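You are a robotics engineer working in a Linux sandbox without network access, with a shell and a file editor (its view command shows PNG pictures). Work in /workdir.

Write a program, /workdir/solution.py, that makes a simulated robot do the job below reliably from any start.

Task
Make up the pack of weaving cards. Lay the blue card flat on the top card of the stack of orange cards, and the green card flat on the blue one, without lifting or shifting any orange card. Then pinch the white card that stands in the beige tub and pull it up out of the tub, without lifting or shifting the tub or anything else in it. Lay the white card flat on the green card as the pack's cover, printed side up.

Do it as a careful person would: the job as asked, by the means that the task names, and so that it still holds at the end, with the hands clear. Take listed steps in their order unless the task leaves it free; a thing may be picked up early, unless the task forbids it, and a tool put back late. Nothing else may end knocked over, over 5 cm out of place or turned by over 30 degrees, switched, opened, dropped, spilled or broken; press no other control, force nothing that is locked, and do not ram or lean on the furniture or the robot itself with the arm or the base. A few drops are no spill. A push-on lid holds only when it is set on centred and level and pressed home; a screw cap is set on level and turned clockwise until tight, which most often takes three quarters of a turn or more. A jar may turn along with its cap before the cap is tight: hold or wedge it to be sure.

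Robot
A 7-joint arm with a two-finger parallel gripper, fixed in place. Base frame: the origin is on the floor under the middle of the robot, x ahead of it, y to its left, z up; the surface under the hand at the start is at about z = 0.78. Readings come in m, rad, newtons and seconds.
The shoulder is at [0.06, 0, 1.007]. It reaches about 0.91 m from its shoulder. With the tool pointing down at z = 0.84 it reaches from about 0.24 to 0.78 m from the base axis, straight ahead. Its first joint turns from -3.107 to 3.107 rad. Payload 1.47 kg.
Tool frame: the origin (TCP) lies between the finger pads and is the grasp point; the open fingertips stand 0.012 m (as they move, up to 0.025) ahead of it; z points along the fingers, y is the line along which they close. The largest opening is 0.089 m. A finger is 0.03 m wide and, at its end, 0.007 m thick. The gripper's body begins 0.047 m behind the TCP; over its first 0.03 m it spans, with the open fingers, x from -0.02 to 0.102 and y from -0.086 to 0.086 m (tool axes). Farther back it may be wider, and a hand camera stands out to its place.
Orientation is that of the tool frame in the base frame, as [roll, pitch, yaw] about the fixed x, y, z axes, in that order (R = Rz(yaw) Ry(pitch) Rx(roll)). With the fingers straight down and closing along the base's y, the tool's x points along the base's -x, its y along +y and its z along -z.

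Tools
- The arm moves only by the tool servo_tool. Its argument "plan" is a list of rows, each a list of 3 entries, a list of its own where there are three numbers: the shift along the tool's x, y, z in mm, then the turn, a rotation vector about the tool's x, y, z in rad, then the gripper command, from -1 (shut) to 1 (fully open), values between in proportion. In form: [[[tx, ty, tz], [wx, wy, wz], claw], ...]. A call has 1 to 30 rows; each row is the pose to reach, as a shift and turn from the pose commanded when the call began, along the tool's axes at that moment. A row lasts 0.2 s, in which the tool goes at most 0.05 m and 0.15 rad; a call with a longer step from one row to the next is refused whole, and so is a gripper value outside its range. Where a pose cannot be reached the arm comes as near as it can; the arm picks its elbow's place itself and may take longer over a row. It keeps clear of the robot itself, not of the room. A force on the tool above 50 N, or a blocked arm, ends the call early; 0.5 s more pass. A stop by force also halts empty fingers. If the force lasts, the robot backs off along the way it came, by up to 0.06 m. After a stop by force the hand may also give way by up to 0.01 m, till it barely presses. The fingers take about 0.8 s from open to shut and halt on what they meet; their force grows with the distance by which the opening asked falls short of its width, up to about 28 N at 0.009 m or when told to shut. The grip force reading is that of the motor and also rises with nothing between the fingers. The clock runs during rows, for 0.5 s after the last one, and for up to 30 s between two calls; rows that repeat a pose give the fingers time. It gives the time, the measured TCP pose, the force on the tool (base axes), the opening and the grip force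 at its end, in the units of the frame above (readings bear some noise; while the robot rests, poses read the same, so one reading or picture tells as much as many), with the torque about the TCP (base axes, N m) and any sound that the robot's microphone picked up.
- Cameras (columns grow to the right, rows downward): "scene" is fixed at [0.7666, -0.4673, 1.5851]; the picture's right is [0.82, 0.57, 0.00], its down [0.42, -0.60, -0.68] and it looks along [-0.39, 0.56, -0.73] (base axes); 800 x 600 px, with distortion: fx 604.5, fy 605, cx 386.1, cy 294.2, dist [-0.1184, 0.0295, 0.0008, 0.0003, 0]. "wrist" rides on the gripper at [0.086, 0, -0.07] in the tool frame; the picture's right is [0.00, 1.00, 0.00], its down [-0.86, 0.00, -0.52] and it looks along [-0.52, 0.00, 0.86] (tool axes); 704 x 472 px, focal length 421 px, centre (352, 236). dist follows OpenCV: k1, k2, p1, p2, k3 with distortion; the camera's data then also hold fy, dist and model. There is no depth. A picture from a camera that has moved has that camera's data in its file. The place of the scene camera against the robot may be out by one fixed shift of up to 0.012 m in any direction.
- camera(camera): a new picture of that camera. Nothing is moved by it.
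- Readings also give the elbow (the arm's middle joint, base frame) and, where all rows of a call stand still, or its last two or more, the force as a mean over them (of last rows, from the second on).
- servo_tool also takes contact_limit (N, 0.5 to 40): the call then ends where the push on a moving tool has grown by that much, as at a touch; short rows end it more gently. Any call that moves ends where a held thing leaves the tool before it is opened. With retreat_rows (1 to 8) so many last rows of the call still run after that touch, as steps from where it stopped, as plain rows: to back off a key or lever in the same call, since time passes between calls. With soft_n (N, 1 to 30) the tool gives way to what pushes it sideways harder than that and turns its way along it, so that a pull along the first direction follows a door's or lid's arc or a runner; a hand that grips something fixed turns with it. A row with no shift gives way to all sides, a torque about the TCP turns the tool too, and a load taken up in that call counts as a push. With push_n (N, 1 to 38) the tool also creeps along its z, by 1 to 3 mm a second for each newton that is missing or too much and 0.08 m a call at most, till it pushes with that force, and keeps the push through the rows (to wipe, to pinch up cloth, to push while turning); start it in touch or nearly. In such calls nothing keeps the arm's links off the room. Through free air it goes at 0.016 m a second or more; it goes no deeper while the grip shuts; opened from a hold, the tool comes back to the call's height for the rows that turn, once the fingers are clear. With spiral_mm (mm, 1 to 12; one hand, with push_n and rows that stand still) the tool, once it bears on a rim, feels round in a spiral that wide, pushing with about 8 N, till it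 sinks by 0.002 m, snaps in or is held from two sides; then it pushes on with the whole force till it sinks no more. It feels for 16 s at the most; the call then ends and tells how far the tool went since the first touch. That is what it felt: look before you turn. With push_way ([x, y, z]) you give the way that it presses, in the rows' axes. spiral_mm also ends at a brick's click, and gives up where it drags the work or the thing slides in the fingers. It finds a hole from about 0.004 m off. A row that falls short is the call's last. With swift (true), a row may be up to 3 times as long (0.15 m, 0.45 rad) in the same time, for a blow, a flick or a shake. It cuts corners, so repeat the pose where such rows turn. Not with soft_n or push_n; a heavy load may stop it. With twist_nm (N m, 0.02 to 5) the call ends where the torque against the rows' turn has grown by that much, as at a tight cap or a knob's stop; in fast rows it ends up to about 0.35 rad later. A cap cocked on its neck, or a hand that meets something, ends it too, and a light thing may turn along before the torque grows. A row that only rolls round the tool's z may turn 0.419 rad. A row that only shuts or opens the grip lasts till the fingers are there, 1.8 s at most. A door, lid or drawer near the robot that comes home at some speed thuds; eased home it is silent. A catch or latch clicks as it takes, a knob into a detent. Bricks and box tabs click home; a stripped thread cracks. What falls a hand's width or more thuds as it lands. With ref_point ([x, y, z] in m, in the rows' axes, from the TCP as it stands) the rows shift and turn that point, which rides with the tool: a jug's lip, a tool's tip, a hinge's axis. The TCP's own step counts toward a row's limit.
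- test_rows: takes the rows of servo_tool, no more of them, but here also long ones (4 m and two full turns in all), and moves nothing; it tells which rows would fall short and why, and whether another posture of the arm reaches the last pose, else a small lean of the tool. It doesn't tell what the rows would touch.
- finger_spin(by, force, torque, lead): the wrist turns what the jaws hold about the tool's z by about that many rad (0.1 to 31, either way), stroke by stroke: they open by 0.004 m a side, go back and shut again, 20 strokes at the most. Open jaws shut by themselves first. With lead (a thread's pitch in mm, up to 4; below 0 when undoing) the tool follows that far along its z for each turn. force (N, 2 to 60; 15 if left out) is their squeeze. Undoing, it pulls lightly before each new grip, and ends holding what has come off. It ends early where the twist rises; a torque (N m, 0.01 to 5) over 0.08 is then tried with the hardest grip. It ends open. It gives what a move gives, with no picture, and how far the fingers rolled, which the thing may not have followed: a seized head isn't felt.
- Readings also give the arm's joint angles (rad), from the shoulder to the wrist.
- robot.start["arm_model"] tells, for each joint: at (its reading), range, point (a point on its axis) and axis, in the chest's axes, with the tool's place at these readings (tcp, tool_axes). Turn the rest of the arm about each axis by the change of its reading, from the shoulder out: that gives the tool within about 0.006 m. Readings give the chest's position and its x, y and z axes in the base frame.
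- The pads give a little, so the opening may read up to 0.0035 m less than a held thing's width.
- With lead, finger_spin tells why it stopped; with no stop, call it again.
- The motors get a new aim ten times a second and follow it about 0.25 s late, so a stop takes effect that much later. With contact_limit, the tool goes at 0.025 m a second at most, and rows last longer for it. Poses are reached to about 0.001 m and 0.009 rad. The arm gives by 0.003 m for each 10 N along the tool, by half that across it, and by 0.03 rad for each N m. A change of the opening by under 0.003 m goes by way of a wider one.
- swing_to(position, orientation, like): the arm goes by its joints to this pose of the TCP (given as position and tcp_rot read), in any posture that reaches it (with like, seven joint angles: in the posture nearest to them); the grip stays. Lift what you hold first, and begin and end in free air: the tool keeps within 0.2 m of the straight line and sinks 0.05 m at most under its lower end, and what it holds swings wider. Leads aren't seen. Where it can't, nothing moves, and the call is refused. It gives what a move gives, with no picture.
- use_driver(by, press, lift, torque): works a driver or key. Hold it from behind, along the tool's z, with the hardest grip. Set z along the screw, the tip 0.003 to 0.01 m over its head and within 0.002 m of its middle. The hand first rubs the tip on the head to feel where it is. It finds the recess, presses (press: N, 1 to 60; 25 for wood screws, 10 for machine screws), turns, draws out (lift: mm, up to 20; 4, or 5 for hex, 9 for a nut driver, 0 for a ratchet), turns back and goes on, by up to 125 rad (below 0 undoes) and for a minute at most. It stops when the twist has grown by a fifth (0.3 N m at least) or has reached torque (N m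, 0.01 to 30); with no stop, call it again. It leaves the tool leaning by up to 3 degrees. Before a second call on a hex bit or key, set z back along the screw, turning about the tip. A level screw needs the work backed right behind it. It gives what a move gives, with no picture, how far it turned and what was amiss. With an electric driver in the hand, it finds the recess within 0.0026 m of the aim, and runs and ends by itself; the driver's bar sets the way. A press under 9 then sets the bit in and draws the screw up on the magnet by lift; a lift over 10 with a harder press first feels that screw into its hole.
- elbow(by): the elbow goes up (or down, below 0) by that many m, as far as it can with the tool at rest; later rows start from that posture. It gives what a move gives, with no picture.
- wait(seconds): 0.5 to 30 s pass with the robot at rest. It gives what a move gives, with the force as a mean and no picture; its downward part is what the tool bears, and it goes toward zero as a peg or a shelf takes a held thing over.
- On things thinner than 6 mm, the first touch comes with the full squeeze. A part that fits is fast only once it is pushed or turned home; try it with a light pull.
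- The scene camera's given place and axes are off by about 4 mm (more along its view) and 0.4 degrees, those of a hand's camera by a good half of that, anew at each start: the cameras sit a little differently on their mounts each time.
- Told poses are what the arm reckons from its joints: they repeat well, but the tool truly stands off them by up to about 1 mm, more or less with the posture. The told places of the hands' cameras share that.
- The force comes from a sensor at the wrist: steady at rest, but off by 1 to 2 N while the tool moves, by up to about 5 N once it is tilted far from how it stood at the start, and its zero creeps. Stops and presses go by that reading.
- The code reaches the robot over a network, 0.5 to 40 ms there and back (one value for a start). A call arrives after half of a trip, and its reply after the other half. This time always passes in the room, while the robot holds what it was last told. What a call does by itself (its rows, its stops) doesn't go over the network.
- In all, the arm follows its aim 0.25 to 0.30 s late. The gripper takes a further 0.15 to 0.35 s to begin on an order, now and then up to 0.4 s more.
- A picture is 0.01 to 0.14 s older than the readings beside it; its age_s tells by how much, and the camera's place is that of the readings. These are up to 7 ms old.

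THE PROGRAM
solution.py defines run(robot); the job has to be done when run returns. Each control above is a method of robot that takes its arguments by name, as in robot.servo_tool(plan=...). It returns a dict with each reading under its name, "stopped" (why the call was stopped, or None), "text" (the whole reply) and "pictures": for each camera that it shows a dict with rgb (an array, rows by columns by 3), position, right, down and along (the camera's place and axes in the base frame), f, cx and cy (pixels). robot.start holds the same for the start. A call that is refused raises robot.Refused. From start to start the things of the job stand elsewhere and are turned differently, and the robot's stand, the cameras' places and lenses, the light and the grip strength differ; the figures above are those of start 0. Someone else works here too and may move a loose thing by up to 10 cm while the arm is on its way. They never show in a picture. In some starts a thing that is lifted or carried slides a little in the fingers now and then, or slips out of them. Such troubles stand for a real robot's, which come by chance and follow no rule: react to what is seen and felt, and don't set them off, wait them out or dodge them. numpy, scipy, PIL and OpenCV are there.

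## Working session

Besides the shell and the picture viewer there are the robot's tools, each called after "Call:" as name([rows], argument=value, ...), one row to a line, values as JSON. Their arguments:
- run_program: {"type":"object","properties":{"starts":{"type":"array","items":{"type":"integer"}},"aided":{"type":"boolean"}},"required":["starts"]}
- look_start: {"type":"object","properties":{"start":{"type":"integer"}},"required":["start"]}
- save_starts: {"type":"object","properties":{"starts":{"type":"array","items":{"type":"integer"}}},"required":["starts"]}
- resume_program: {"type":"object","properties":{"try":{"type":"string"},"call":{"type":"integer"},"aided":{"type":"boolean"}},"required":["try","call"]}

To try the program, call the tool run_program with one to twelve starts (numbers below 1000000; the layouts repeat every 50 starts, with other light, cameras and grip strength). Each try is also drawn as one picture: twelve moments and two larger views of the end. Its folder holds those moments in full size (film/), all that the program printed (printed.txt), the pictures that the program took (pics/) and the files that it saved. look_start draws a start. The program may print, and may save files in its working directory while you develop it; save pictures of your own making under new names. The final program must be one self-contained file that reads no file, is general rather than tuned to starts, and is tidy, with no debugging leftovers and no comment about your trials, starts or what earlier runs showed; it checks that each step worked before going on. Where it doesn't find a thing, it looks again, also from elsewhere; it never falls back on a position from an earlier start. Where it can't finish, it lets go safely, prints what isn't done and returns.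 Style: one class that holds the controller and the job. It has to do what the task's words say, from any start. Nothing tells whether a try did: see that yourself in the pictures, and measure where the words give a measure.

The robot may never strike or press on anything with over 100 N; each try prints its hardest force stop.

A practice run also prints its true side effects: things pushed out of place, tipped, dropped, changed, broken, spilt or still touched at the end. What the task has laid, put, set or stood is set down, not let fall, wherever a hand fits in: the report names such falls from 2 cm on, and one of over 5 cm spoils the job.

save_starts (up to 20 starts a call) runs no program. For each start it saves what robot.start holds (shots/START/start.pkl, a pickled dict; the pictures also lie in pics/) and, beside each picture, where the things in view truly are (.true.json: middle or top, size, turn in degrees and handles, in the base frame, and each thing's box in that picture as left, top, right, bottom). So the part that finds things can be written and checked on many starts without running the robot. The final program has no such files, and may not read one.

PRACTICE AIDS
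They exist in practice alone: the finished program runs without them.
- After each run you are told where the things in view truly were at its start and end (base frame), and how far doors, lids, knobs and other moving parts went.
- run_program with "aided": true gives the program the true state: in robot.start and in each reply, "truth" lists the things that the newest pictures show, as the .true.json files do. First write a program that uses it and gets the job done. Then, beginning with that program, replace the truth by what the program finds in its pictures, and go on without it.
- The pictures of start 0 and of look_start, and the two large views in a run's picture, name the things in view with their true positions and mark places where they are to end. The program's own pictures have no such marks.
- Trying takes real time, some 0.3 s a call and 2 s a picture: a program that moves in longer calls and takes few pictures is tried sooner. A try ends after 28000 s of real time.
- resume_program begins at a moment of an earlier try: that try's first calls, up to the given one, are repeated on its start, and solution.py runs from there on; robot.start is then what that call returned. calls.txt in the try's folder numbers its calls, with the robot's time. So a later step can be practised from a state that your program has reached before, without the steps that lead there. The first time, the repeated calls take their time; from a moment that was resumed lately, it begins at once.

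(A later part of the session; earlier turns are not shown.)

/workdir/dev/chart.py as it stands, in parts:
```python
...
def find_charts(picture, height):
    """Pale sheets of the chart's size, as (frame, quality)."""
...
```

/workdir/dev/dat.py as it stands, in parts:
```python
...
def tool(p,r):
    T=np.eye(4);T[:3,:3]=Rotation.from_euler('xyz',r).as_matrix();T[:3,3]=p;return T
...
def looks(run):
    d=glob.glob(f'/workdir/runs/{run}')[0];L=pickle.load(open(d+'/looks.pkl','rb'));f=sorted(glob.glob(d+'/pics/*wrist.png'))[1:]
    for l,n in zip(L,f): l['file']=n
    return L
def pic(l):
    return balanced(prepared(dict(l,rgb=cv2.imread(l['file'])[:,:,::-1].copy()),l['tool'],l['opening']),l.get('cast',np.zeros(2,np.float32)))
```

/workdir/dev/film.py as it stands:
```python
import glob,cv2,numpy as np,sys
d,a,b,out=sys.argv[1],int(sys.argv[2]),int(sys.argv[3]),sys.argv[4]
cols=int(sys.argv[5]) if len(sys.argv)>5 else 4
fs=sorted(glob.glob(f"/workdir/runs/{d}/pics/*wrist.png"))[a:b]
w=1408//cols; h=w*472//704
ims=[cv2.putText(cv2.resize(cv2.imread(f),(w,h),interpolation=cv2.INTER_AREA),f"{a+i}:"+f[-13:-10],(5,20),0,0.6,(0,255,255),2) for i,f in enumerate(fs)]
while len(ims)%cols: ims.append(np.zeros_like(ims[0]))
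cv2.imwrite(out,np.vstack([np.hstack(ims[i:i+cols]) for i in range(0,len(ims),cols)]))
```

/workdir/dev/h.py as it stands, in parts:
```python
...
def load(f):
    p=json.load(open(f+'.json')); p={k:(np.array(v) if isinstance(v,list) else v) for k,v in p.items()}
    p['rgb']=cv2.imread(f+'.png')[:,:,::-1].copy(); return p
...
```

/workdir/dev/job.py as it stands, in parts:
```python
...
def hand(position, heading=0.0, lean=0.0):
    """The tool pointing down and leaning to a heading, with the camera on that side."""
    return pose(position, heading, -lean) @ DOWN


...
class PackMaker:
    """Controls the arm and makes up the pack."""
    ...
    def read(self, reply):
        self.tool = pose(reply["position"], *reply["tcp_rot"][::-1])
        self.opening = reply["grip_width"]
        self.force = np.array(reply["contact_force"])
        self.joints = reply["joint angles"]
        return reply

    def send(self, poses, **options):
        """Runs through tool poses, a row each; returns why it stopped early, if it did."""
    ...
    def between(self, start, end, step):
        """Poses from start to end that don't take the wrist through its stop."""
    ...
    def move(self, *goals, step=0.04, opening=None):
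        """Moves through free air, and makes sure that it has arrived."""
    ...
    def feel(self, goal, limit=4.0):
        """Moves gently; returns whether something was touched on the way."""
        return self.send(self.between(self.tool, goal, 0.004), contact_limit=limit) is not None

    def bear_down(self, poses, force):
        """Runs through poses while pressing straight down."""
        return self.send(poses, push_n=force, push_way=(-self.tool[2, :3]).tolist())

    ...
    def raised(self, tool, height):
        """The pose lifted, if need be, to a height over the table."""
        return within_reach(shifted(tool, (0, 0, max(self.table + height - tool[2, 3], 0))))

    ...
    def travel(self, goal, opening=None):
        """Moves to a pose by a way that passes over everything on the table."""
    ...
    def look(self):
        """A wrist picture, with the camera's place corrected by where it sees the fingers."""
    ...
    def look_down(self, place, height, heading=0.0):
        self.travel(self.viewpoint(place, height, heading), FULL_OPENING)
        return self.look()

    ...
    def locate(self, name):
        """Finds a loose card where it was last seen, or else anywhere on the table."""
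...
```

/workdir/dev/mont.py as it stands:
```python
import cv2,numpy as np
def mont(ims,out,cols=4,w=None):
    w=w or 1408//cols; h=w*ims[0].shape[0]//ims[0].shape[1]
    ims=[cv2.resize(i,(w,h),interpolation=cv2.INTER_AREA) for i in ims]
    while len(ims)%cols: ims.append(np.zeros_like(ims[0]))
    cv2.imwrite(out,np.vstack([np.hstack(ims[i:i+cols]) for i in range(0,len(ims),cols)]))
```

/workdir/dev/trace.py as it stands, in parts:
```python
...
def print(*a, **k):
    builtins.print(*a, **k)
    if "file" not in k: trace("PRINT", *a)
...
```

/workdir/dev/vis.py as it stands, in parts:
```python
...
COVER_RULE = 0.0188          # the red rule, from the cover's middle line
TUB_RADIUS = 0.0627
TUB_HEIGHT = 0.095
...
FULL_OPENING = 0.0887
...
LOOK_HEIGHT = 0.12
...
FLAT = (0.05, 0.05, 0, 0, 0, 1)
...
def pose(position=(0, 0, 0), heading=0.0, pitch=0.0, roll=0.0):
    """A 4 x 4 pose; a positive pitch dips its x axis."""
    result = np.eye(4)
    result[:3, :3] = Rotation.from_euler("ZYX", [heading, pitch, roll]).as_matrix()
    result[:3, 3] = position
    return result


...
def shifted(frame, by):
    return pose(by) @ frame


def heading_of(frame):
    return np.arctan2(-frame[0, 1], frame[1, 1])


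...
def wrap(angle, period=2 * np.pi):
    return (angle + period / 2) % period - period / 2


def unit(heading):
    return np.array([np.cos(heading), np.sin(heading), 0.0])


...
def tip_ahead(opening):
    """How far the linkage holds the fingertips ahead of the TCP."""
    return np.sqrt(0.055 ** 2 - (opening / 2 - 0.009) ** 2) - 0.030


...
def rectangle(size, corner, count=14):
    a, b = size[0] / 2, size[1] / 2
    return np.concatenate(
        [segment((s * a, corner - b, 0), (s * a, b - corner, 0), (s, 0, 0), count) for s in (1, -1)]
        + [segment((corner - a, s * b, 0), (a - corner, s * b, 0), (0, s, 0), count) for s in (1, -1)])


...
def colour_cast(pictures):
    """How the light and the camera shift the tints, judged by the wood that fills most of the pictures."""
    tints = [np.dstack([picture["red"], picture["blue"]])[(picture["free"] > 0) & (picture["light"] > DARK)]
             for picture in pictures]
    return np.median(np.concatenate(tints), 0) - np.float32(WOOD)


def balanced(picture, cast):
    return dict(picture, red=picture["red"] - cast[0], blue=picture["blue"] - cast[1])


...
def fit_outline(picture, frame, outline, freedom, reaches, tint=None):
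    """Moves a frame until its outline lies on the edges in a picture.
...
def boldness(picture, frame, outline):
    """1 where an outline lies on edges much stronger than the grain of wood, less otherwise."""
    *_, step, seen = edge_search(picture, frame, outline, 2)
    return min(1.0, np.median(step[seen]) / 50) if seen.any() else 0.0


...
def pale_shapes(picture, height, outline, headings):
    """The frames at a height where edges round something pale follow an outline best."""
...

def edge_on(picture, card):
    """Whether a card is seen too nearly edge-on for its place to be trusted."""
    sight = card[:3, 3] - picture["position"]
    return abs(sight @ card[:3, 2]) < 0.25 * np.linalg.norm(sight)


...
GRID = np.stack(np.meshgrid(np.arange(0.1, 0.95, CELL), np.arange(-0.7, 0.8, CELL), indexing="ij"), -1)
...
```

```bash
cd /workdir && ls runs/069_start43/film; ls shots/0 shots/0/pics 2>/dev/null; cat dev/t_ov.py; cat dev/mkexp10.py; cat dev/trace.py; cat dev/build.sh
```

```text
00_0s.png
01_13s.png
02_33s.png
03_44s.png
04_62s.png
05_75s.png
06_95s.png
07_107s.png
08_127s.png
09_143s.png
10_169s.png
11_186s.png
shots/0:
pics
start.pkl

shots/0/pics:
000_scene.json
000_scene.png
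000_scene.true.json
000_wrist.json
000_wrist.png
000_wrist.true.json
import json,glob,numpy as np,cv2
import sys;sys.path.insert(0,'/workdir/dev')
from vis import *
rel=np.array([[0.695, 0.406], [0.577, 0.41], [0.571, 0.234], [0.689, 0.23]])-[0.749,0.271]
rows=[]
for s in range(40):
    T={}
    for f in glob.glob(f'/workdir/shots/{s}/pics/*.true.json'):
        d=json.load(open(f))
        for t in d['things']: T.setdefault(t['name'],t)
    st=np.array(T['weaving card']['centre'][:2])
    ch=np.float32(rel+st)*1000
    for n in ('blue card blank','green card blank'):
        if n not in T: print(s,n,'?');continue
        t=T[n];P=patch(pose(t['centre'],np.radians(t['yaw'])),(0.058,0.061),21).reshape(-1,3)[:,:2]*1000
        dd=np.array([cv2.pointPolygonTest(ch,tuple(map(float,p)),True) for p in P])
        rows.append((dd.max(),s,n[:5],np.round(np.array(t['centre'][:2])-st,3),(dd>0).mean(),t['centre'][2]))
for r in sorted(rows,key=lambda r:-r[0])[:14]: print(r)
R=np.array([r[3] for r in rows]);print(R.min(0),R.max(0))
for n in('blue ','green'):
    R=np.array([r[3] for r in rows if r[2]==n]);print(n,R.min(0),R.max(0),np.sort(R[:,0])[-8:])
import sys,pickle,numpy as np
from vis import camera_pose
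over,tilt,force,run=map(float,sys.argv[1:5])
L=pickle.load(open('/workdir/runs/060_start134/looks.pkl','rb'))
l=[l for l in L if 88<l['t']<90][0]
A=lambda x:"np.array(%r)"%np.asarray(x).tolist()
src="".join(open(f).read() for f in("vis.py","job.py","trace.py"))
src+=f'''
RIM_OVERHANG={over/1000}; RIM_TILT=np.radians({tilt}); RIM_FORCE={force}
def run(robot):
    robot.start["pictures"]=robot.camera(camera="wrist")["pictures"]; m=PackMaker(robot); m.camera={A(np.linalg.inv(l['tool'])@camera_pose(l))}; m.calibrated=True; m.cast=np.float32({l['cast'].tolist()})
    m.table={float(l['table'])}; m.table_felt=True; m.edge={A(l['edge'])}; m.tub={A(l['tub'])}; m.pack={A(l['pack'])}
    m.loose=dict(green={A(l['loose']['green'])}); m.clearance=np.ones(GRID.shape[:2]); m.asked=STANCE
    m.locate("green"); a=m.loose["green"]
    m.draw_off("green", np.array([a[:2,3]]*4+[a[:2,3]+(-{run/1000},0)]))
    m.locate("green"); b=m.loose["green"]
    print("card moved",(b-a)[:2,3]*1000,np.degrees(wrap(heading_of(b)-heading_of(a),np.pi/2)))
'''
open("/workdir/solution.py","w").write(src)


np.set_printoptions(precision=3, suppress=True, linewidth=200)
_T = [0]
def trace(*a):
    with open("trace.txt", "a") as f: print("%.0f" % _T[0], *a, file=f)
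_read = PackMaker.read
def _r(self, reply):
    _T[0] = reply["time_s"]
    if reply.get("stopped") or "out of reach" in reply.get("text", ""): trace("STOP", (reply.get("stopped") or "")[8:62], reply["position"], reply["contact_force"], reply["joint angles"], [l for l in reply["text"].split("\n") if "reach" in l])
    with open("joints.txt", "a") as f: builtins.print("%.1f" % _T[0], reply["position"], reply["joint angles"], reply["elbow"], reply["contact_force"], reply["grip_width"], reply["finger_force"], file=f)
    return _read(self, reply)
PackMaker.read = _r
import builtins
def print(*a, **k):
    builtins.print(*a, **k)
    if "file" not in k: trace("PRINT", *a)
import pickle
_look = PackMaker.look
_L = []
def _l(self):
    p = _look(self)
    _L.append(dict({k: v for k, v in p.items() if k in ("position", "right", "down", "along", "f", "cx", "cy")}, tool=self.tool, opening=self.opening, held=self.held, t=_T[0], table=self.table, cast=self.cast, pack=self.pack, edge=self.edge, tub=self.tub, loose=dict(self.loose)))
    pickle.dump(_L, open("looks.pkl", "wb"))
    trace("   look", len(_L) - 1) if 0 else None
    return p
PackMaker.look = _l
def run(robot):
    m = PackMaker(robot); m.run()
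    if m.tub is not None: m.look_down(m.tub[:3, 3], 0.25)
cd /workdir/dev && cat vis.py job.py trace.py > ../solution.py && python3 -c "import ast;ast.parse(open('../solution.py').read())"
```

```bash
cd /workdir && sed -i 's/range(40)/range(50)/' dev/t_ov.py && python3 dev/t_ov.py; python3 - <<'E'
import json,cv2,numpy as np,glob
d=json.load(open('shots/43/pics/000_scene.true.json'))
for t in d['things']:
    if 'tub' in t['name'] or 'bangle' in t['name']: print(t)
box=[t for t in d['things'] if 'tub' in t['name']][0]
k=[k for k in box if 'box' in k][0]; l,t,r,b=map(int,box[k])
fs=sorted(glob.glob('runs/069_start43/film/*.png'))
ims=[cv2.imread(f) for f in (fs[0],fs[5],fs[-1])]
print(ims[0].shape)
cv2.imwrite('/tmp/t43.png',np.hstack([cv2.resize(i[t-15:b+15,l-15:r+15],None,fx=4,fy=4,interpolation=cv2.INTER_CUBIC) for i in ims]))
E
```

```text
(np.float64(17.36682751827389), 40, 'green', array([-0.19 , -0.035]), np.float64(0.16099773242630386), 0.781)
(np.float64(14.29978759548888), 34, 'green', array([-0.202,  0.061]), np.float64(0.07029478458049887), 0.781)
(np.float64(4.660605963578164), 0, 'blue ', array([-0.207,  0.082]), np.float64(0.015873015873015872), 0.781)
(np.float64(-1.0043364736254434), 11, 'blue ', array([-0.218,  0.015]), np.float64(0.0), 0.78)
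(np.float64(-2.143176230908225), 17, 'blue ', array([-0.222, -0.036]), np.float64(0.0), 0.78)
(np.float64(-2.988492385723685), 12, 'blue ', array([-0.209,  0.068]), np.float64(0.0), 0.78)
(np.float64(-5.116371440972911), 45, 'green', array([-0.191, -0.07 ]), np.float64(0.0), 0.78)
(np.float64(-5.507081849611645), 18, 'green', array([-0.215, -0.065]), np.float64(0.0), 0.78)
(np.float64(-7.16167419535705), 25, 'blue ', array([-0.219,  0.056]), np.float64(0.0), 0.78)
(np.float64(-24.02927341530188), 0, 'green', array([-0.203, -0.089]), np.float64(0.0), 0.78)
(np.float64(-25.57758737382744), 46, 'green', array([-0.238,  0.095]), np.float64(0.0), 0.78)
(np.float64(-27.917411675016062), 27, 'blue ', array([-0.236, -0.073]), np.float64(0.0), 0.78)
(np.float64(-28.794511192490877), 21, 'green', array([-0.244, -0.061]), np.float64(0.0), 0.78)
(np.float64(-29.201307621190743), 26, 'green', array([-0.24 ,  0.042]), np.float64(0.0), 0.78)
[-0.454 -0.284] [-0.19   0.297]
blue  [-0.448 -0.151] [-0.207  0.297] [-0.239 -0.236 -0.232 -0.222 -0.219 -0.218 -0.209 -0.207]
green [-0.454 -0.284] [-0.19   0.157] [-0.24  -0.238 -0.233 -0.215 -0.203 -0.202 -0.191 -0.19 ]
{'name': 'waste tub', 'centre': [0.57, -0.017, 0.828], 'size': [0.124, 0.121, 0.095], 'yaw': 107.0, 'tilt': 0, 'foot_top_z': [0.78, 0.875], 'box': [295, 254, 373, 340]}
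(400, 640, 3)
```

View /tmp/t43.png

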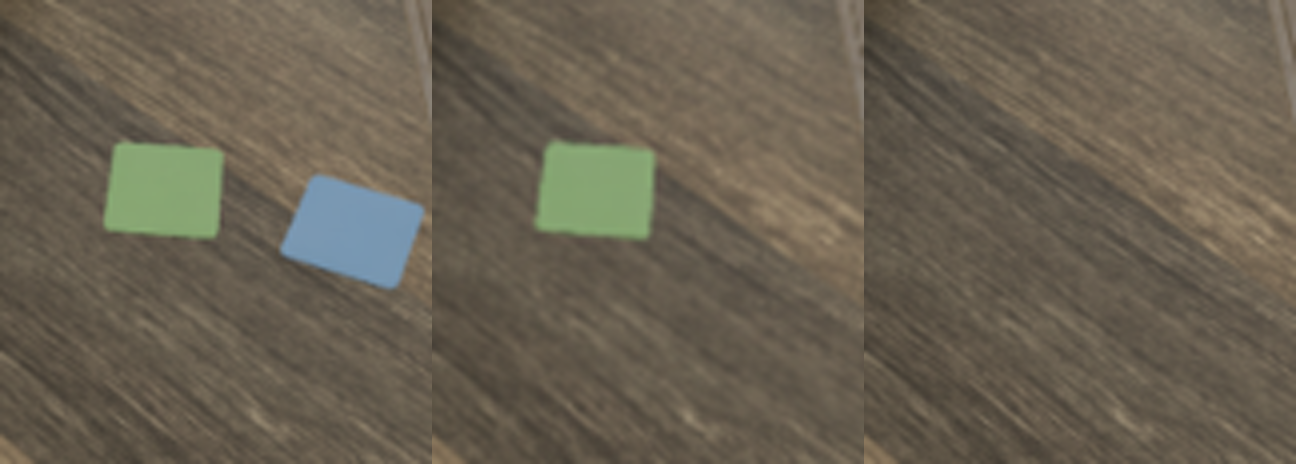

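```bash
cd /workdir && python3 - <<'E'
import json,cv2,numpy as np,glob
l,t,r,b=[295, 254, 373, 340]
l,r=int(l*2/3+53),int(r*2/3+53); t,b=int(t*2/3),int(b*2/3)
fs=sorted(glob.glob('runs/069_start43/film/*.png'))
ims=[cv2.imread(f) for f in (fs[0],fs[5],fs[-1])]
cr=[cv2.resize(i[t-12:b+12,l-12:r+12],None,fx=5,fy=5,interpolation=cv2.INTER_CUBIC) for i in ims]
diff=np.uint8(np.clip(128+3*(np.int32(cr[2])-cr[1]),0,255))
cv2.imwrite('/tmp/t43.png',np.hstack(cr+[diff]))
E
sed -n 125,140p runs/069_start43/calls.txt; ls runs/069_start43/pics | tail -12
```

```text
125 174.4 s camera
126 175.7 s servo_tool
127 175.7 s camera
128 177.1 s servo_tool
129 178.6 s servo_tool
130 180.0 s servo_tool
131 181.3 s servo_tool
132 182.0 s servo_tool
133 182.0 s camera
134 185.7 s servo_tool
137_wrist.json
137_wrist.png
144_wrist.json
144_wrist.png
148_wrist.json
148_wrist.png
150_wrist.json
150_wrist.png
152_wrist.json
152_wrist.png
159_wrist.json
159_wrist.png
```

View /tmp/t43.png

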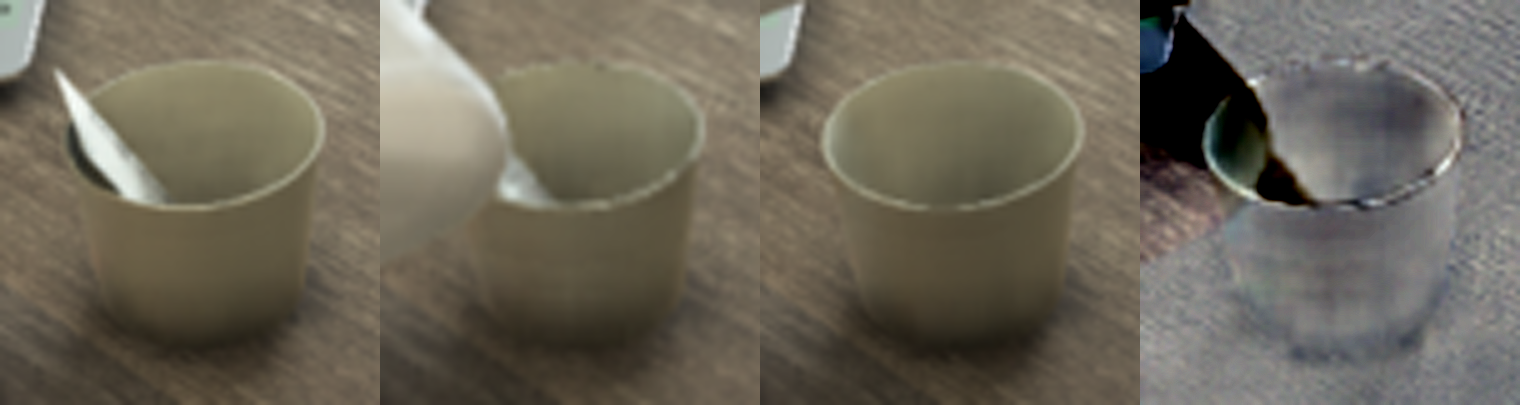

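```bash
cd /workdir && sed -n 58,76p runs/069_start40/calls.txt; cp dev/job.py dev/job_066.py; cp dev/vis.py dev/vis_066.py
cat > dev/mkexp11.py <<'E'
import sys
body=open(sys.argv[1]).read()
src="".join(open("/workdir/dev/"+f).read() for f in("vis.py","job.py","trace.py"))
src+="\nP=dict(%s)\n"%(sys.argv[2] if len(sys.argv)>2 else "")+body
open("/workdir/solution.py","w").write(src)
E
cat > dev/exp11.py <<'E'
def run(robot):
    robot.start["pictures"]=robot.camera(camera="wrist")["pictures"]; m=PackMaker(robot)
    m.look(); print("calibrated",m.calibrated)
    m.table=0.78; m.table_felt=False
    m.edge=pose((0.27,0,0.78)); m.tub=pose((0.402,0.031,0.875)); m.pack=pose((0.749,0.321,0.79))
    m.loose=dict(green=pose((0.559,0.286,0.781))); m.clearance=np.ones(GRID.shape[:2])
    m.locate("green"); a=m.loose["green"]; print(a[:3,3])
    w0,w1,F=P["w0"],P["w1"],P["F"]
    pin=np.array([P["x"],P["y"],m.table]); way=unit(np.pi)
    stance=hand(pin+way*w0/2,np.pi/2)
    hover=shifted(stance,(0,0,tip_ahead(w0)+0.006))
    m.travel(shifted(hover,(0,0,0.05)),w0); m.look()
    m.move(shifted(hover,(0,0,0.01))); m.feel(hover)
    for _ in range(3):
        m.bear_down([m.tool]*8,F); print("press",m.tool[:3,3],m.force,m.opening,m.tool[2,3]-tip_ahead(m.opening))
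        if m.force[2]>F/2: break
    m.look()
    plan=[]; R=m.tool[:3,:3]; o=m.opening
    for w in np.repeat(np.linspace(w0,w1,int((w1-w0)/0.0035)+1)[1:],P["rep"]):
        s=way*(w-w0)/2+(0,0,tip_ahead(w)-tip_ahead(w0))
        plan.append([(1000*R.T@s).tolist(),[0,0,0],float(2*w/FULL_OPENING-1)])
    plan+=[plan[-1]]*2
    r=m.read(robot.servo_tool(plan=plan,**(dict(push_n=F) if P["push"] else {}))); m.asked=w1
    print(r["text"]); m.look()
    m.send(m.between(m.tool,shifted(m.tool,(0,0,0.012)),0.003)); m.look()
    m.move(m.raised(m.tool,LOOK_HEIGHT)); m.look()
    m.locate("green"); b=m.loose["green"]
    print("card moved",(b-a)[:2,3]*1000,np.degrees(wrap(heading_of(b)-heading_of(a),np.pi/2)))
    m.look_down((0.6,0.33),0.35)
E
python3 dev/mkexp11.py dev/exp11.py "w0=0.034,w1=0.074,F=8,x=0.593,y=0.300,rep=2,push=1"
```

```text
58 76.9 s camera
59 78.5 s servo_tool
60 80.0 s servo_tool
61 81.4 s servo_tool
62 82.8 s servo_tool
63 83.8 s servo_tool
64 83.8 s camera
65 86.1 s servo_tool
66 87.6 s servo_tool
67 87.7 s camera
68 89.1 s servo_tool
69 90.5 s servo_tool
70 92.7 s servo_tool
71 92.7 s camera
72 96.3 s servo_tool
73 97.9 s servo_tool
74 99.1 s servo_tool
75 99.2 s camera
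76 100.8 s servo_tool
```

Call:
resume_program(try="069_start40", call=63)

```text
start 40: the program ran to its end; ended at 112 s after 24 calls; force stops 0; side effects: stock card doesn't lie flat; picture: runs/071_start40/film.png
truly, at the start (base frame, m): blue card blank middle [0.413, 0.349, 0.78], turned -19.0 degrees; weaving card middle [0.749, 0.321, 0.789], turned -83.0 degrees; green card blank middle [0.559, 0.286, 0.781], turned -88.0 degrees; pasteboard stock card middle [0.381, 0.014, 0.845], turned 39.0 degrees; waste tub middle [0.402, 0.031, 0.828], turned -51.0 degrees; brass bead bangle middle [0.402, 0.031, 0.787], turned -51.0 degrees; blue bead jar lid middle [0.35, -0.41, 0.837], turned -90.0 degrees; bead dish middle [0.5, -0.37, 0.796], turned -90.0 degrees; blue bead jar middle [0.35, -0.41, 0.81], turned -90.0 degrees
truly, at the end (base frame, m): blue card blank middle [0.748, 0.321, 0.79], turned 7.0 degrees; weaving card middle [0.749, 0.321, 0.789], turned -83.0 degrees; green card blank middle [0.546, 0.286, 0.78], turned -98.0 degrees; pasteboard stock card middle [0.381, 0.014, 0.845], turned 39.0 degrees; waste tub middle [0.402, 0.031, 0.828], turned -51.0 degrees; threading chart middle [0.633, 0.37, 0.78], its own corners [[0.578, 0.46, 0.78], [0.571, 0.285, 0.781], [0.688, 0.279, 0.78], [0.696, 0.455, 0.78]], 100% lying open; bead box lid middle [0.671, 0.173, 0.805], turned to -0.0 degrees (shut 0.0, open 170.0); weaving card middle [0.752, 0.32, 0.783], turned -80.0 degrees; red bead box middle [0.671, 0.17, 0.792], turned -91.0 degrees; weaving card middle [0.753, 0.319, 0.781], turned -77.0 degrees; weaving card middle [0.753, 0.319, 0.78], turned -73.0 degrees; drop spindle middle [0.77, 0.529, 0.796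], turned -13.0 degrees; lace bobbin bag middle [0.679, 0.517, 0.789], turned -90.0 degrees; clear seed bead bag middle [0.782, 0.232, 0.783], turned -90.0 degrees; old shell piece bag middle [0.786, 0.423, 0.786], turned -90.0 degrees; gold bugle bead bag middle [0.78, 0.166, 0.783], turned -90.0 degrees
truly, parts that move: bead scale tare button slides from 0 (shut) to 2 (open) mm: -0 at the start, -0 to -0 on the way, -0 at the end; bead box lid turns from 0 (shut) to 170 (open) degrees: -0 at the start, -0 to -0 on the way, -0 at the end
calibrated True
[0.56  0.285 0.781]
press [0.577 0.3   0.805] [-1.9 -1.3  7.8] 0.0343 0.7808071925710761
time_s: 103.4
position: [0.5587, 0.3005, 0.7975]
tcp_rot: [3.129, -0.005, 1.566]
contact_force: [1.2, -0.6, 8.3]
mean force: [1.22, -0.42, 7.91]
wrist_torque: [-0.13, -0.03, -0.01]
grip_width: 0.0756
finger_force: 2.4
joint angles: [0.497, 0.572, 0.051, 1.765, -0.04, 0.792, -0.997]
elbow: [0.2371, 0.0988, 1.2251]
joints allow a turn about the tool's z of: [4.712, -2.618]
chest position: [0.0002, -0.0001, 1.007]
chest axes: [[1.0, 0.0, 0.0001], [0.0, 1.0, 0.0001], [-0.0001, -0.0001, 1.0]]
card moved [-13.479   0.591] -9.575625802140108
```

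```bash
cd /workdir && ls runs/071_start40/pics | grep wrist.png | tr '\n' ' '; n=$(ls runs/071_start40/pics | grep -c wrist.png); python3 dev/film.py 071_start40 $((n-9)) $n /tmp/f.png 3
```

```text
079_wrist.png 080_wrist.png 084_wrist.png 089_wrist.png 093_wrist.png 096_wrist.png 098_wrist.png 100_wrist.png 101_wrist.png 106_wrist.png 
```

View /tmp/f.png

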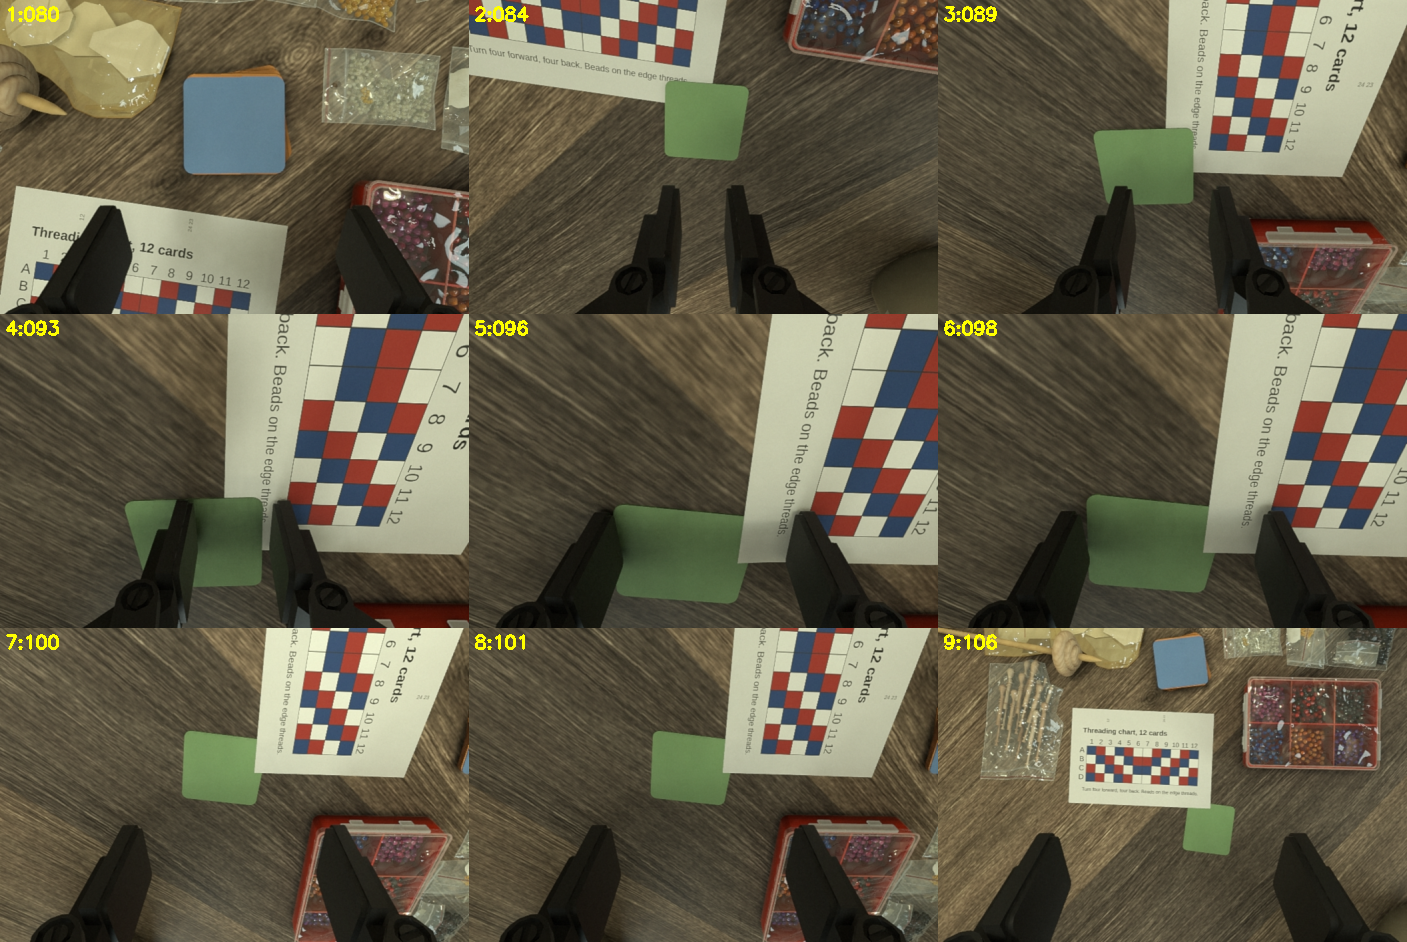

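```bash
cd /workdir && python3 - <<'E'
s=open('dev/exp11.py').read()
s=s.replace('stance=hand(pin+way*w0/2,np.pi/2)','stance=pose(pin,0,P.get("tilt",0))@hand(way*w0/2,np.pi/2)')
s=s.replace('s=way*(w-w0)/2+(0,0,tip_ahead(w)-tip_ahead(w0))','s=pose((0,0,0),0,P.get("tilt",0))[:3,:3]@(way*(w-w0)/2+(0,0,tip_ahead(w)-tip_ahead(w0)))')
s=s.replace('print(r["text"])','print(m.tool[:3,3],m.force,r["wrist_torque"],m.opening,r["tcp_rot"])')
open('dev/exp11.py','w').write(s)
E
python3 dev/mkexp11.py dev/exp11.py "w0=0.004,w1=0.044,F=5,x=0.604,y=0.296,rep=2,push=1,tilt=0.0"
```

```text
(no output)
```

Call:
resume_program(try="069_start40", call=63)

```text
start 40: the program ran to its end; ended at 115 s after 26 calls; force stops 0; side effects: stock card doesn't lie flat; picture: runs/072_start40/film.png
truly, at the start (base frame, m): blue card blank middle [0.413, 0.349, 0.78], turned -19.0 degrees; weaving card middle [0.749, 0.321, 0.789], turned -83.0 degrees; green card blank middle [0.559, 0.286, 0.781], turned -88.0 degrees; pasteboard stock card middle [0.381, 0.014, 0.845], turned 39.0 degrees; waste tub middle [0.402, 0.031, 0.828], turned -51.0 degrees; brass bead bangle middle [0.402, 0.031, 0.787], turned -51.0 degrees; blue bead jar lid middle [0.35, -0.41, 0.837], turned -90.0 degrees; bead dish middle [0.5, -0.37, 0.796], turned -90.0 degrees; blue bead jar middle [0.35, -0.41, 0.81], turned -90.0 degrees
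truly, at the end (base frame, m): blue card blank middle [0.748, 0.321, 0.79], turned 7.0 degrees; weaving card middle [0.749, 0.321, 0.789], turned -83.0 degrees; green card blank middle [0.519, 0.286, 0.78], turned -89.0 degrees; pasteboard stock card middle [0.381, 0.014, 0.845], turned 39.0 degrees; waste tub middle [0.402, 0.031, 0.828], turned -51.0 degrees; threading chart middle [0.627, 0.37, 0.78], its own corners [[0.571, 0.46, 0.78], [0.565, 0.284, 0.78], [0.683, 0.28, 0.78], [0.689, 0.456, 0.78]], 100% lying open; bead box lid middle [0.671, 0.173, 0.805], turned to -0.0 degrees (shut 0.0, open 170.0); red bead box middle [0.671, 0.17, 0.792], turned -91.0 degrees; weaving card middle [0.752, 0.32, 0.783], turned -80.0 degrees; weaving card middle [0.753, 0.319, 0.781], turned -77.0 degrees; weaving card middle [0.753, 0.319, 0.78], turned -73.0 degrees; drop spindle middle [0.77, 0.529, 0.796], turned -13.0 degrees; lace bobbin bag middle [0.679, 0.517, 0.789], turned -90.0 degrees; clear seed bead bag middle [0.782, 0.232, 0.783], turned -90.0 degrees; old shell piece bag middle [0.786, 0.423, 0.786], turned -90.0 degrees; gold bugle bead bag middle [0.78, 0.166, 0.783], turned -90.0 degrees
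truly, parts that move: bead box lid turns from 0 (shut) to 170 (open) degrees: -0 at the start, -0 to -0 on the way, -0 at the end
calibrated True
[0.56  0.285 0.781]
press [0.603 0.297 0.806] [0.  0.5 4.5] 0.0043 0.7810282353226505
[0.584 0.297 0.804] [ 1.4 -0.1  4.4] [-0.04, -0.08, 0.0] 0.0444 [3.138, -0.002, 1.571]
card moved [-40.534   0.692] -0.9248555729709644
```

```bash
cd /workdir && cat > dev/last.sh <<'E'
cd /workdir; r=$(ls -t runs | head -1); n=$(ls runs/$r/pics | grep -c wrist.png); python3 dev/film.py $r $((n-${1:-6}-${3:-0})) $((n-${3:-0})) /tmp/f.png ${2:-3}; echo $r
E
sh dev/last.sh 6 3 1
```

```text
072_start40
```

View /tmp/f.png

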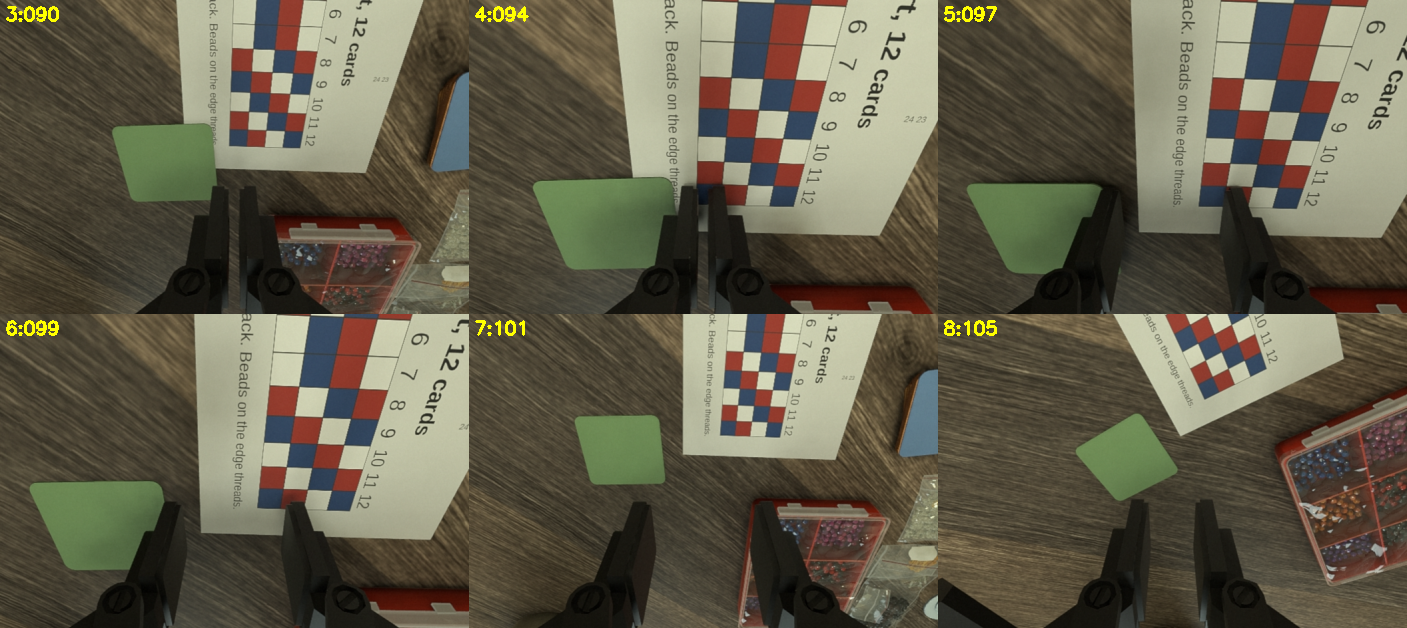

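```bash
cd /workdir && cp dev/clean_066.py solution.py; cat dev/chart.py; cat dev/t_chart.py; cat dev/t_ch.py | head -40; cat dev/dat.py | head -40; ls runs/*/looks.pkl | wc -l; cat dev/exp9.py | head -40
```

```text
CHART = (0.118, 0.176)
def find_charts(picture, height):
    """Pale sheets of the chart's size, as (frame, quality)."""
    rim = rectangle(CHART, 0.003, 40)
    guesses = pale_shapes(picture, height, rim, np.radians(np.arange(-90, 90, 3)))
    fits = [fit_outline([picture], guess, rim, FLAT, (6, 3, 2)) for guess in guesses[:3]]
    return [(frame, quality * boldness(picture, frame, rim)) for frame, quality in fits]


from dat import *
import os
from multiprocessing import Pool
def job(d):
    L=looks(d);out=[];t=time.time()
    pk=[l for l in L if l['pack'] is not None][-1]['pack']
    for i in range(4):
        r=find_charts(pic(L[i]),0.7802)
        out.append(sorted([(round(float(q),2),np.round(((f-pk)[:2,3]-[-0.116,0.049])*1000).tolist(),round(float(np.degrees(heading_of(f))),1)) for f,q in r if q>0.25],reverse=True)[:2])
    return d,out,round(time.time()-t,1)
D=[os.path.basename(d) for d in sorted(glob.glob('/workdir/runs/02[1467]*')) if os.path.exists(d+'/looks.pkl')]
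with Pool(4) as P:
    for r in P.imap(job,D): print(*r)
import json,glob,numpy as np
for s in range(40):
    T={}
    for f in glob.glob(f'/workdir/shots/{s}/pics/*.true.json'):
        d=json.load(open(f))
        for t in d['things']: T.setdefault(t['name'],t)
    if 'threading chart' in T:
        c=np.array(T['threading chart']['corners']);st=np.array(T['weaving card']['centre'])
        print(s,np.round(np.linalg.norm(c-np.roll(c,1,0),axis=1),3),np.round(c.mean(0)-st,3), T['threading chart']['top_z'])
print(T.get('threading chart'))
import sys,pickle,time;sys.path.insert(0,'/workdir/dev')
from vis import *
from mont import mont
np.set_printoptions(precision=2,suppress=True,linewidth=200)
def tool(p,r):
    T=np.eye(4);T[:3,:3]=Rotation.from_euler('xyz',r).as_matrix();T[:3,3]=p;return T
def data(s):
    V,T=pickle.load(open(f'/workdir/dev/data/{s}.pkl','rb'))
    d=pickle.load(open(f'/workdir/shots/{s}/start.pkl','rb'));T0=tool(d['position'],d['tcp_rot'])
    F,q=fit_outline([prepared(d['pictures']['wrist'])],T0,finger_outline(d['grip_width']),(0.005,0.005,0.005,0.004,0.004,0.004),(24,12,5,3,2))
    E=np.linalg.inv(F)@T0;out={}
    for k,v in V.items():
        t=tool(v['tcp'],v['rot']);M=t@E@np.linalg.inv(t);v=dict(v)
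        v['position']=apply(M,v['position'])
        for a in('right','down','along'):v[a]=M[:3,:3]@v[a]
        out[k]=prepared(v,t,v['w'])
    return out,T
def draw(im,p,F,o,c=(0,0,255)):
    for a in project(p,apply(F,o[:,0])): cv2.circle(im,tuple(np.int32(np.clip(a,-1e4,1e4)*8+0.5)),8,c,-1,16,3)
S=[1,2,4,6,13,38]
import glob
def looks(run):
    d=glob.glob(f'/workdir/runs/{run}')[0];L=pickle.load(open(d+'/looks.pkl','rb'));f=sorted(glob.glob(d+'/pics/*wrist.png'))[1:]
    for l,n in zip(L,f): l['file']=n
    return L
def pic(l):
    return balanced(prepared(dict(l,rgb=cv2.imread(l['file'])[:,:,::-1].copy()),l['tool'],l['opening']),l.get('cast',np.zeros(2,np.float32)))
139

# test: let the blue card go once, over the green one
_carry = PackMaker.carry
_done = []
def _c(self, name):
    if _done: return _carry(self, name)
    _done.append(1)
    off = {0: (0.03, 0.02), 1: (-0.025, -0.02), 2: (0.005, 0.008)}[round(self.pack[1, 3] * 20 - 0.42) % 3]
    self.move(self.holding_at(pose((*(self.loose["green"][:2, 3] + off), self.table + 0.045), 0.1)))
    trace("TEST drop", off)
    self.grip(0.07); self.grip(0.05)
    raise Setback("test drop")
PackMaker.carry = _c
def run(robot):
    m = PackMaker(robot); m.to_lay = ["blue", "green"]; m.run()
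```

```bash
cd /workdir/dev && nproc && python3 - <<'E'
s=open('vis.py').read()
s=s.replace('TUB_RADIUS = 0.0627','CHART = (0.118, 0.176)       # the sheet of paper beside the stack\nTUB_RADIUS = 0.0627',1) if 'TUB_RADIUS = 0.0627' in s else print("no const")
s=s.replace('''def edge_on(picture, card):''','''def find_charts(picture, height):
    """Pale sheets of the chart's size, as (frame, quality)."""
    rim = rectangle(CHART, 0.003, 40)
    guesses = pale_shapes(picture, height, rim, np.radians(np.arange(-90, 90, 3)))
    fits = [fit_outline(picture, guess, rim, FLAT, (6, 3, 2)) for guess in guesses[:3]]
    return [(frame, quality * boldness(picture, frame, rim)) for frame, quality in fits]


def edge_on(picture, card):''',1)
open('vis.py','w').write(s)
E
cat > t_chart.py <<'E'
from dat import *
import os
from multiprocessing import Pool
def job(d):
    L=looks(d);t=time.time()
    pk=[l for l in L if l['pack'] is not None][-1]['pack']
    ps=[pic(dict(l,cast=np.zeros(2,np.float32))) for l in L[:4]]
    c=colour_cast(ps); ps=[balanced(p,c) for p in ps]
    R=[(q,i,f) for i,p in enumerate(ps) for f,q in find_charts(p,0.7802)]
    R=[(round(float(q),2),i,np.round(((f-pk)[:2,3]-[-0.116,0.049])*1000),round(float(np.degrees(heading_of(f))),1)) for q,i,f in sorted(R,key=lambda r:-r[0])]
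    good=[r for r in R if np.abs(r[2]).max()<8]; bad=[r for r in R if np.abs(r[2]).max()>=8]
    return d,good[:2],'BAD',bad[:1],round(time.time()-t,1)
D=[os.path.basename(d) for d in sorted(glob.glob('/workdir/runs/05[2-9]*')) if os.path.exists(d+'/looks.pkl')]
with Pool(4) as P:
    for r in P.imap(job,D): print(*[str(x).replace('array','') for x in r])
E
OMP_NUM_THREADS=1 timeout 550 python3 t_chart.py
```

```text
2
053_start113 [(1.0, 1, ([ 2., -0.]), -2.0), (1.0, 3, ([ 2., -0.]), -2.0)] BAD [(0.71, 1, ([ 30., -31.]), -92.1)] 17.8
054_start163 [(1.0, 1, ([0., 1.]), -2.0), (1.0, 3, ([-0.,  0.]), -2.1)] BAD [(0.82, 0, ([  62., -593.]), 0.4)] 14.3
057_start171 [(1.0, 1, ([1., 1.]), -1.9), (1.0, 2, ([1., 0.]), -2.0)] BAD [(0.8, 0, ([  63., -593.]), 0.4)] 17.7
059_start134 [(0.97, 2, ([1., 2.]), -2.0), (0.94, 1, ([1., 1.]), -2.1)] BAD [(0.62, 3, ([ -0., -32.]), -2.1)] 17.8
059_start138 [(1.0, 2, ([1., 1.]), -2.2), (1.0, 3, ([0., 2.]), -2.1)] BAD [(0.77, 1, ([ 4., 65.]), -2.3)] 9.3
```

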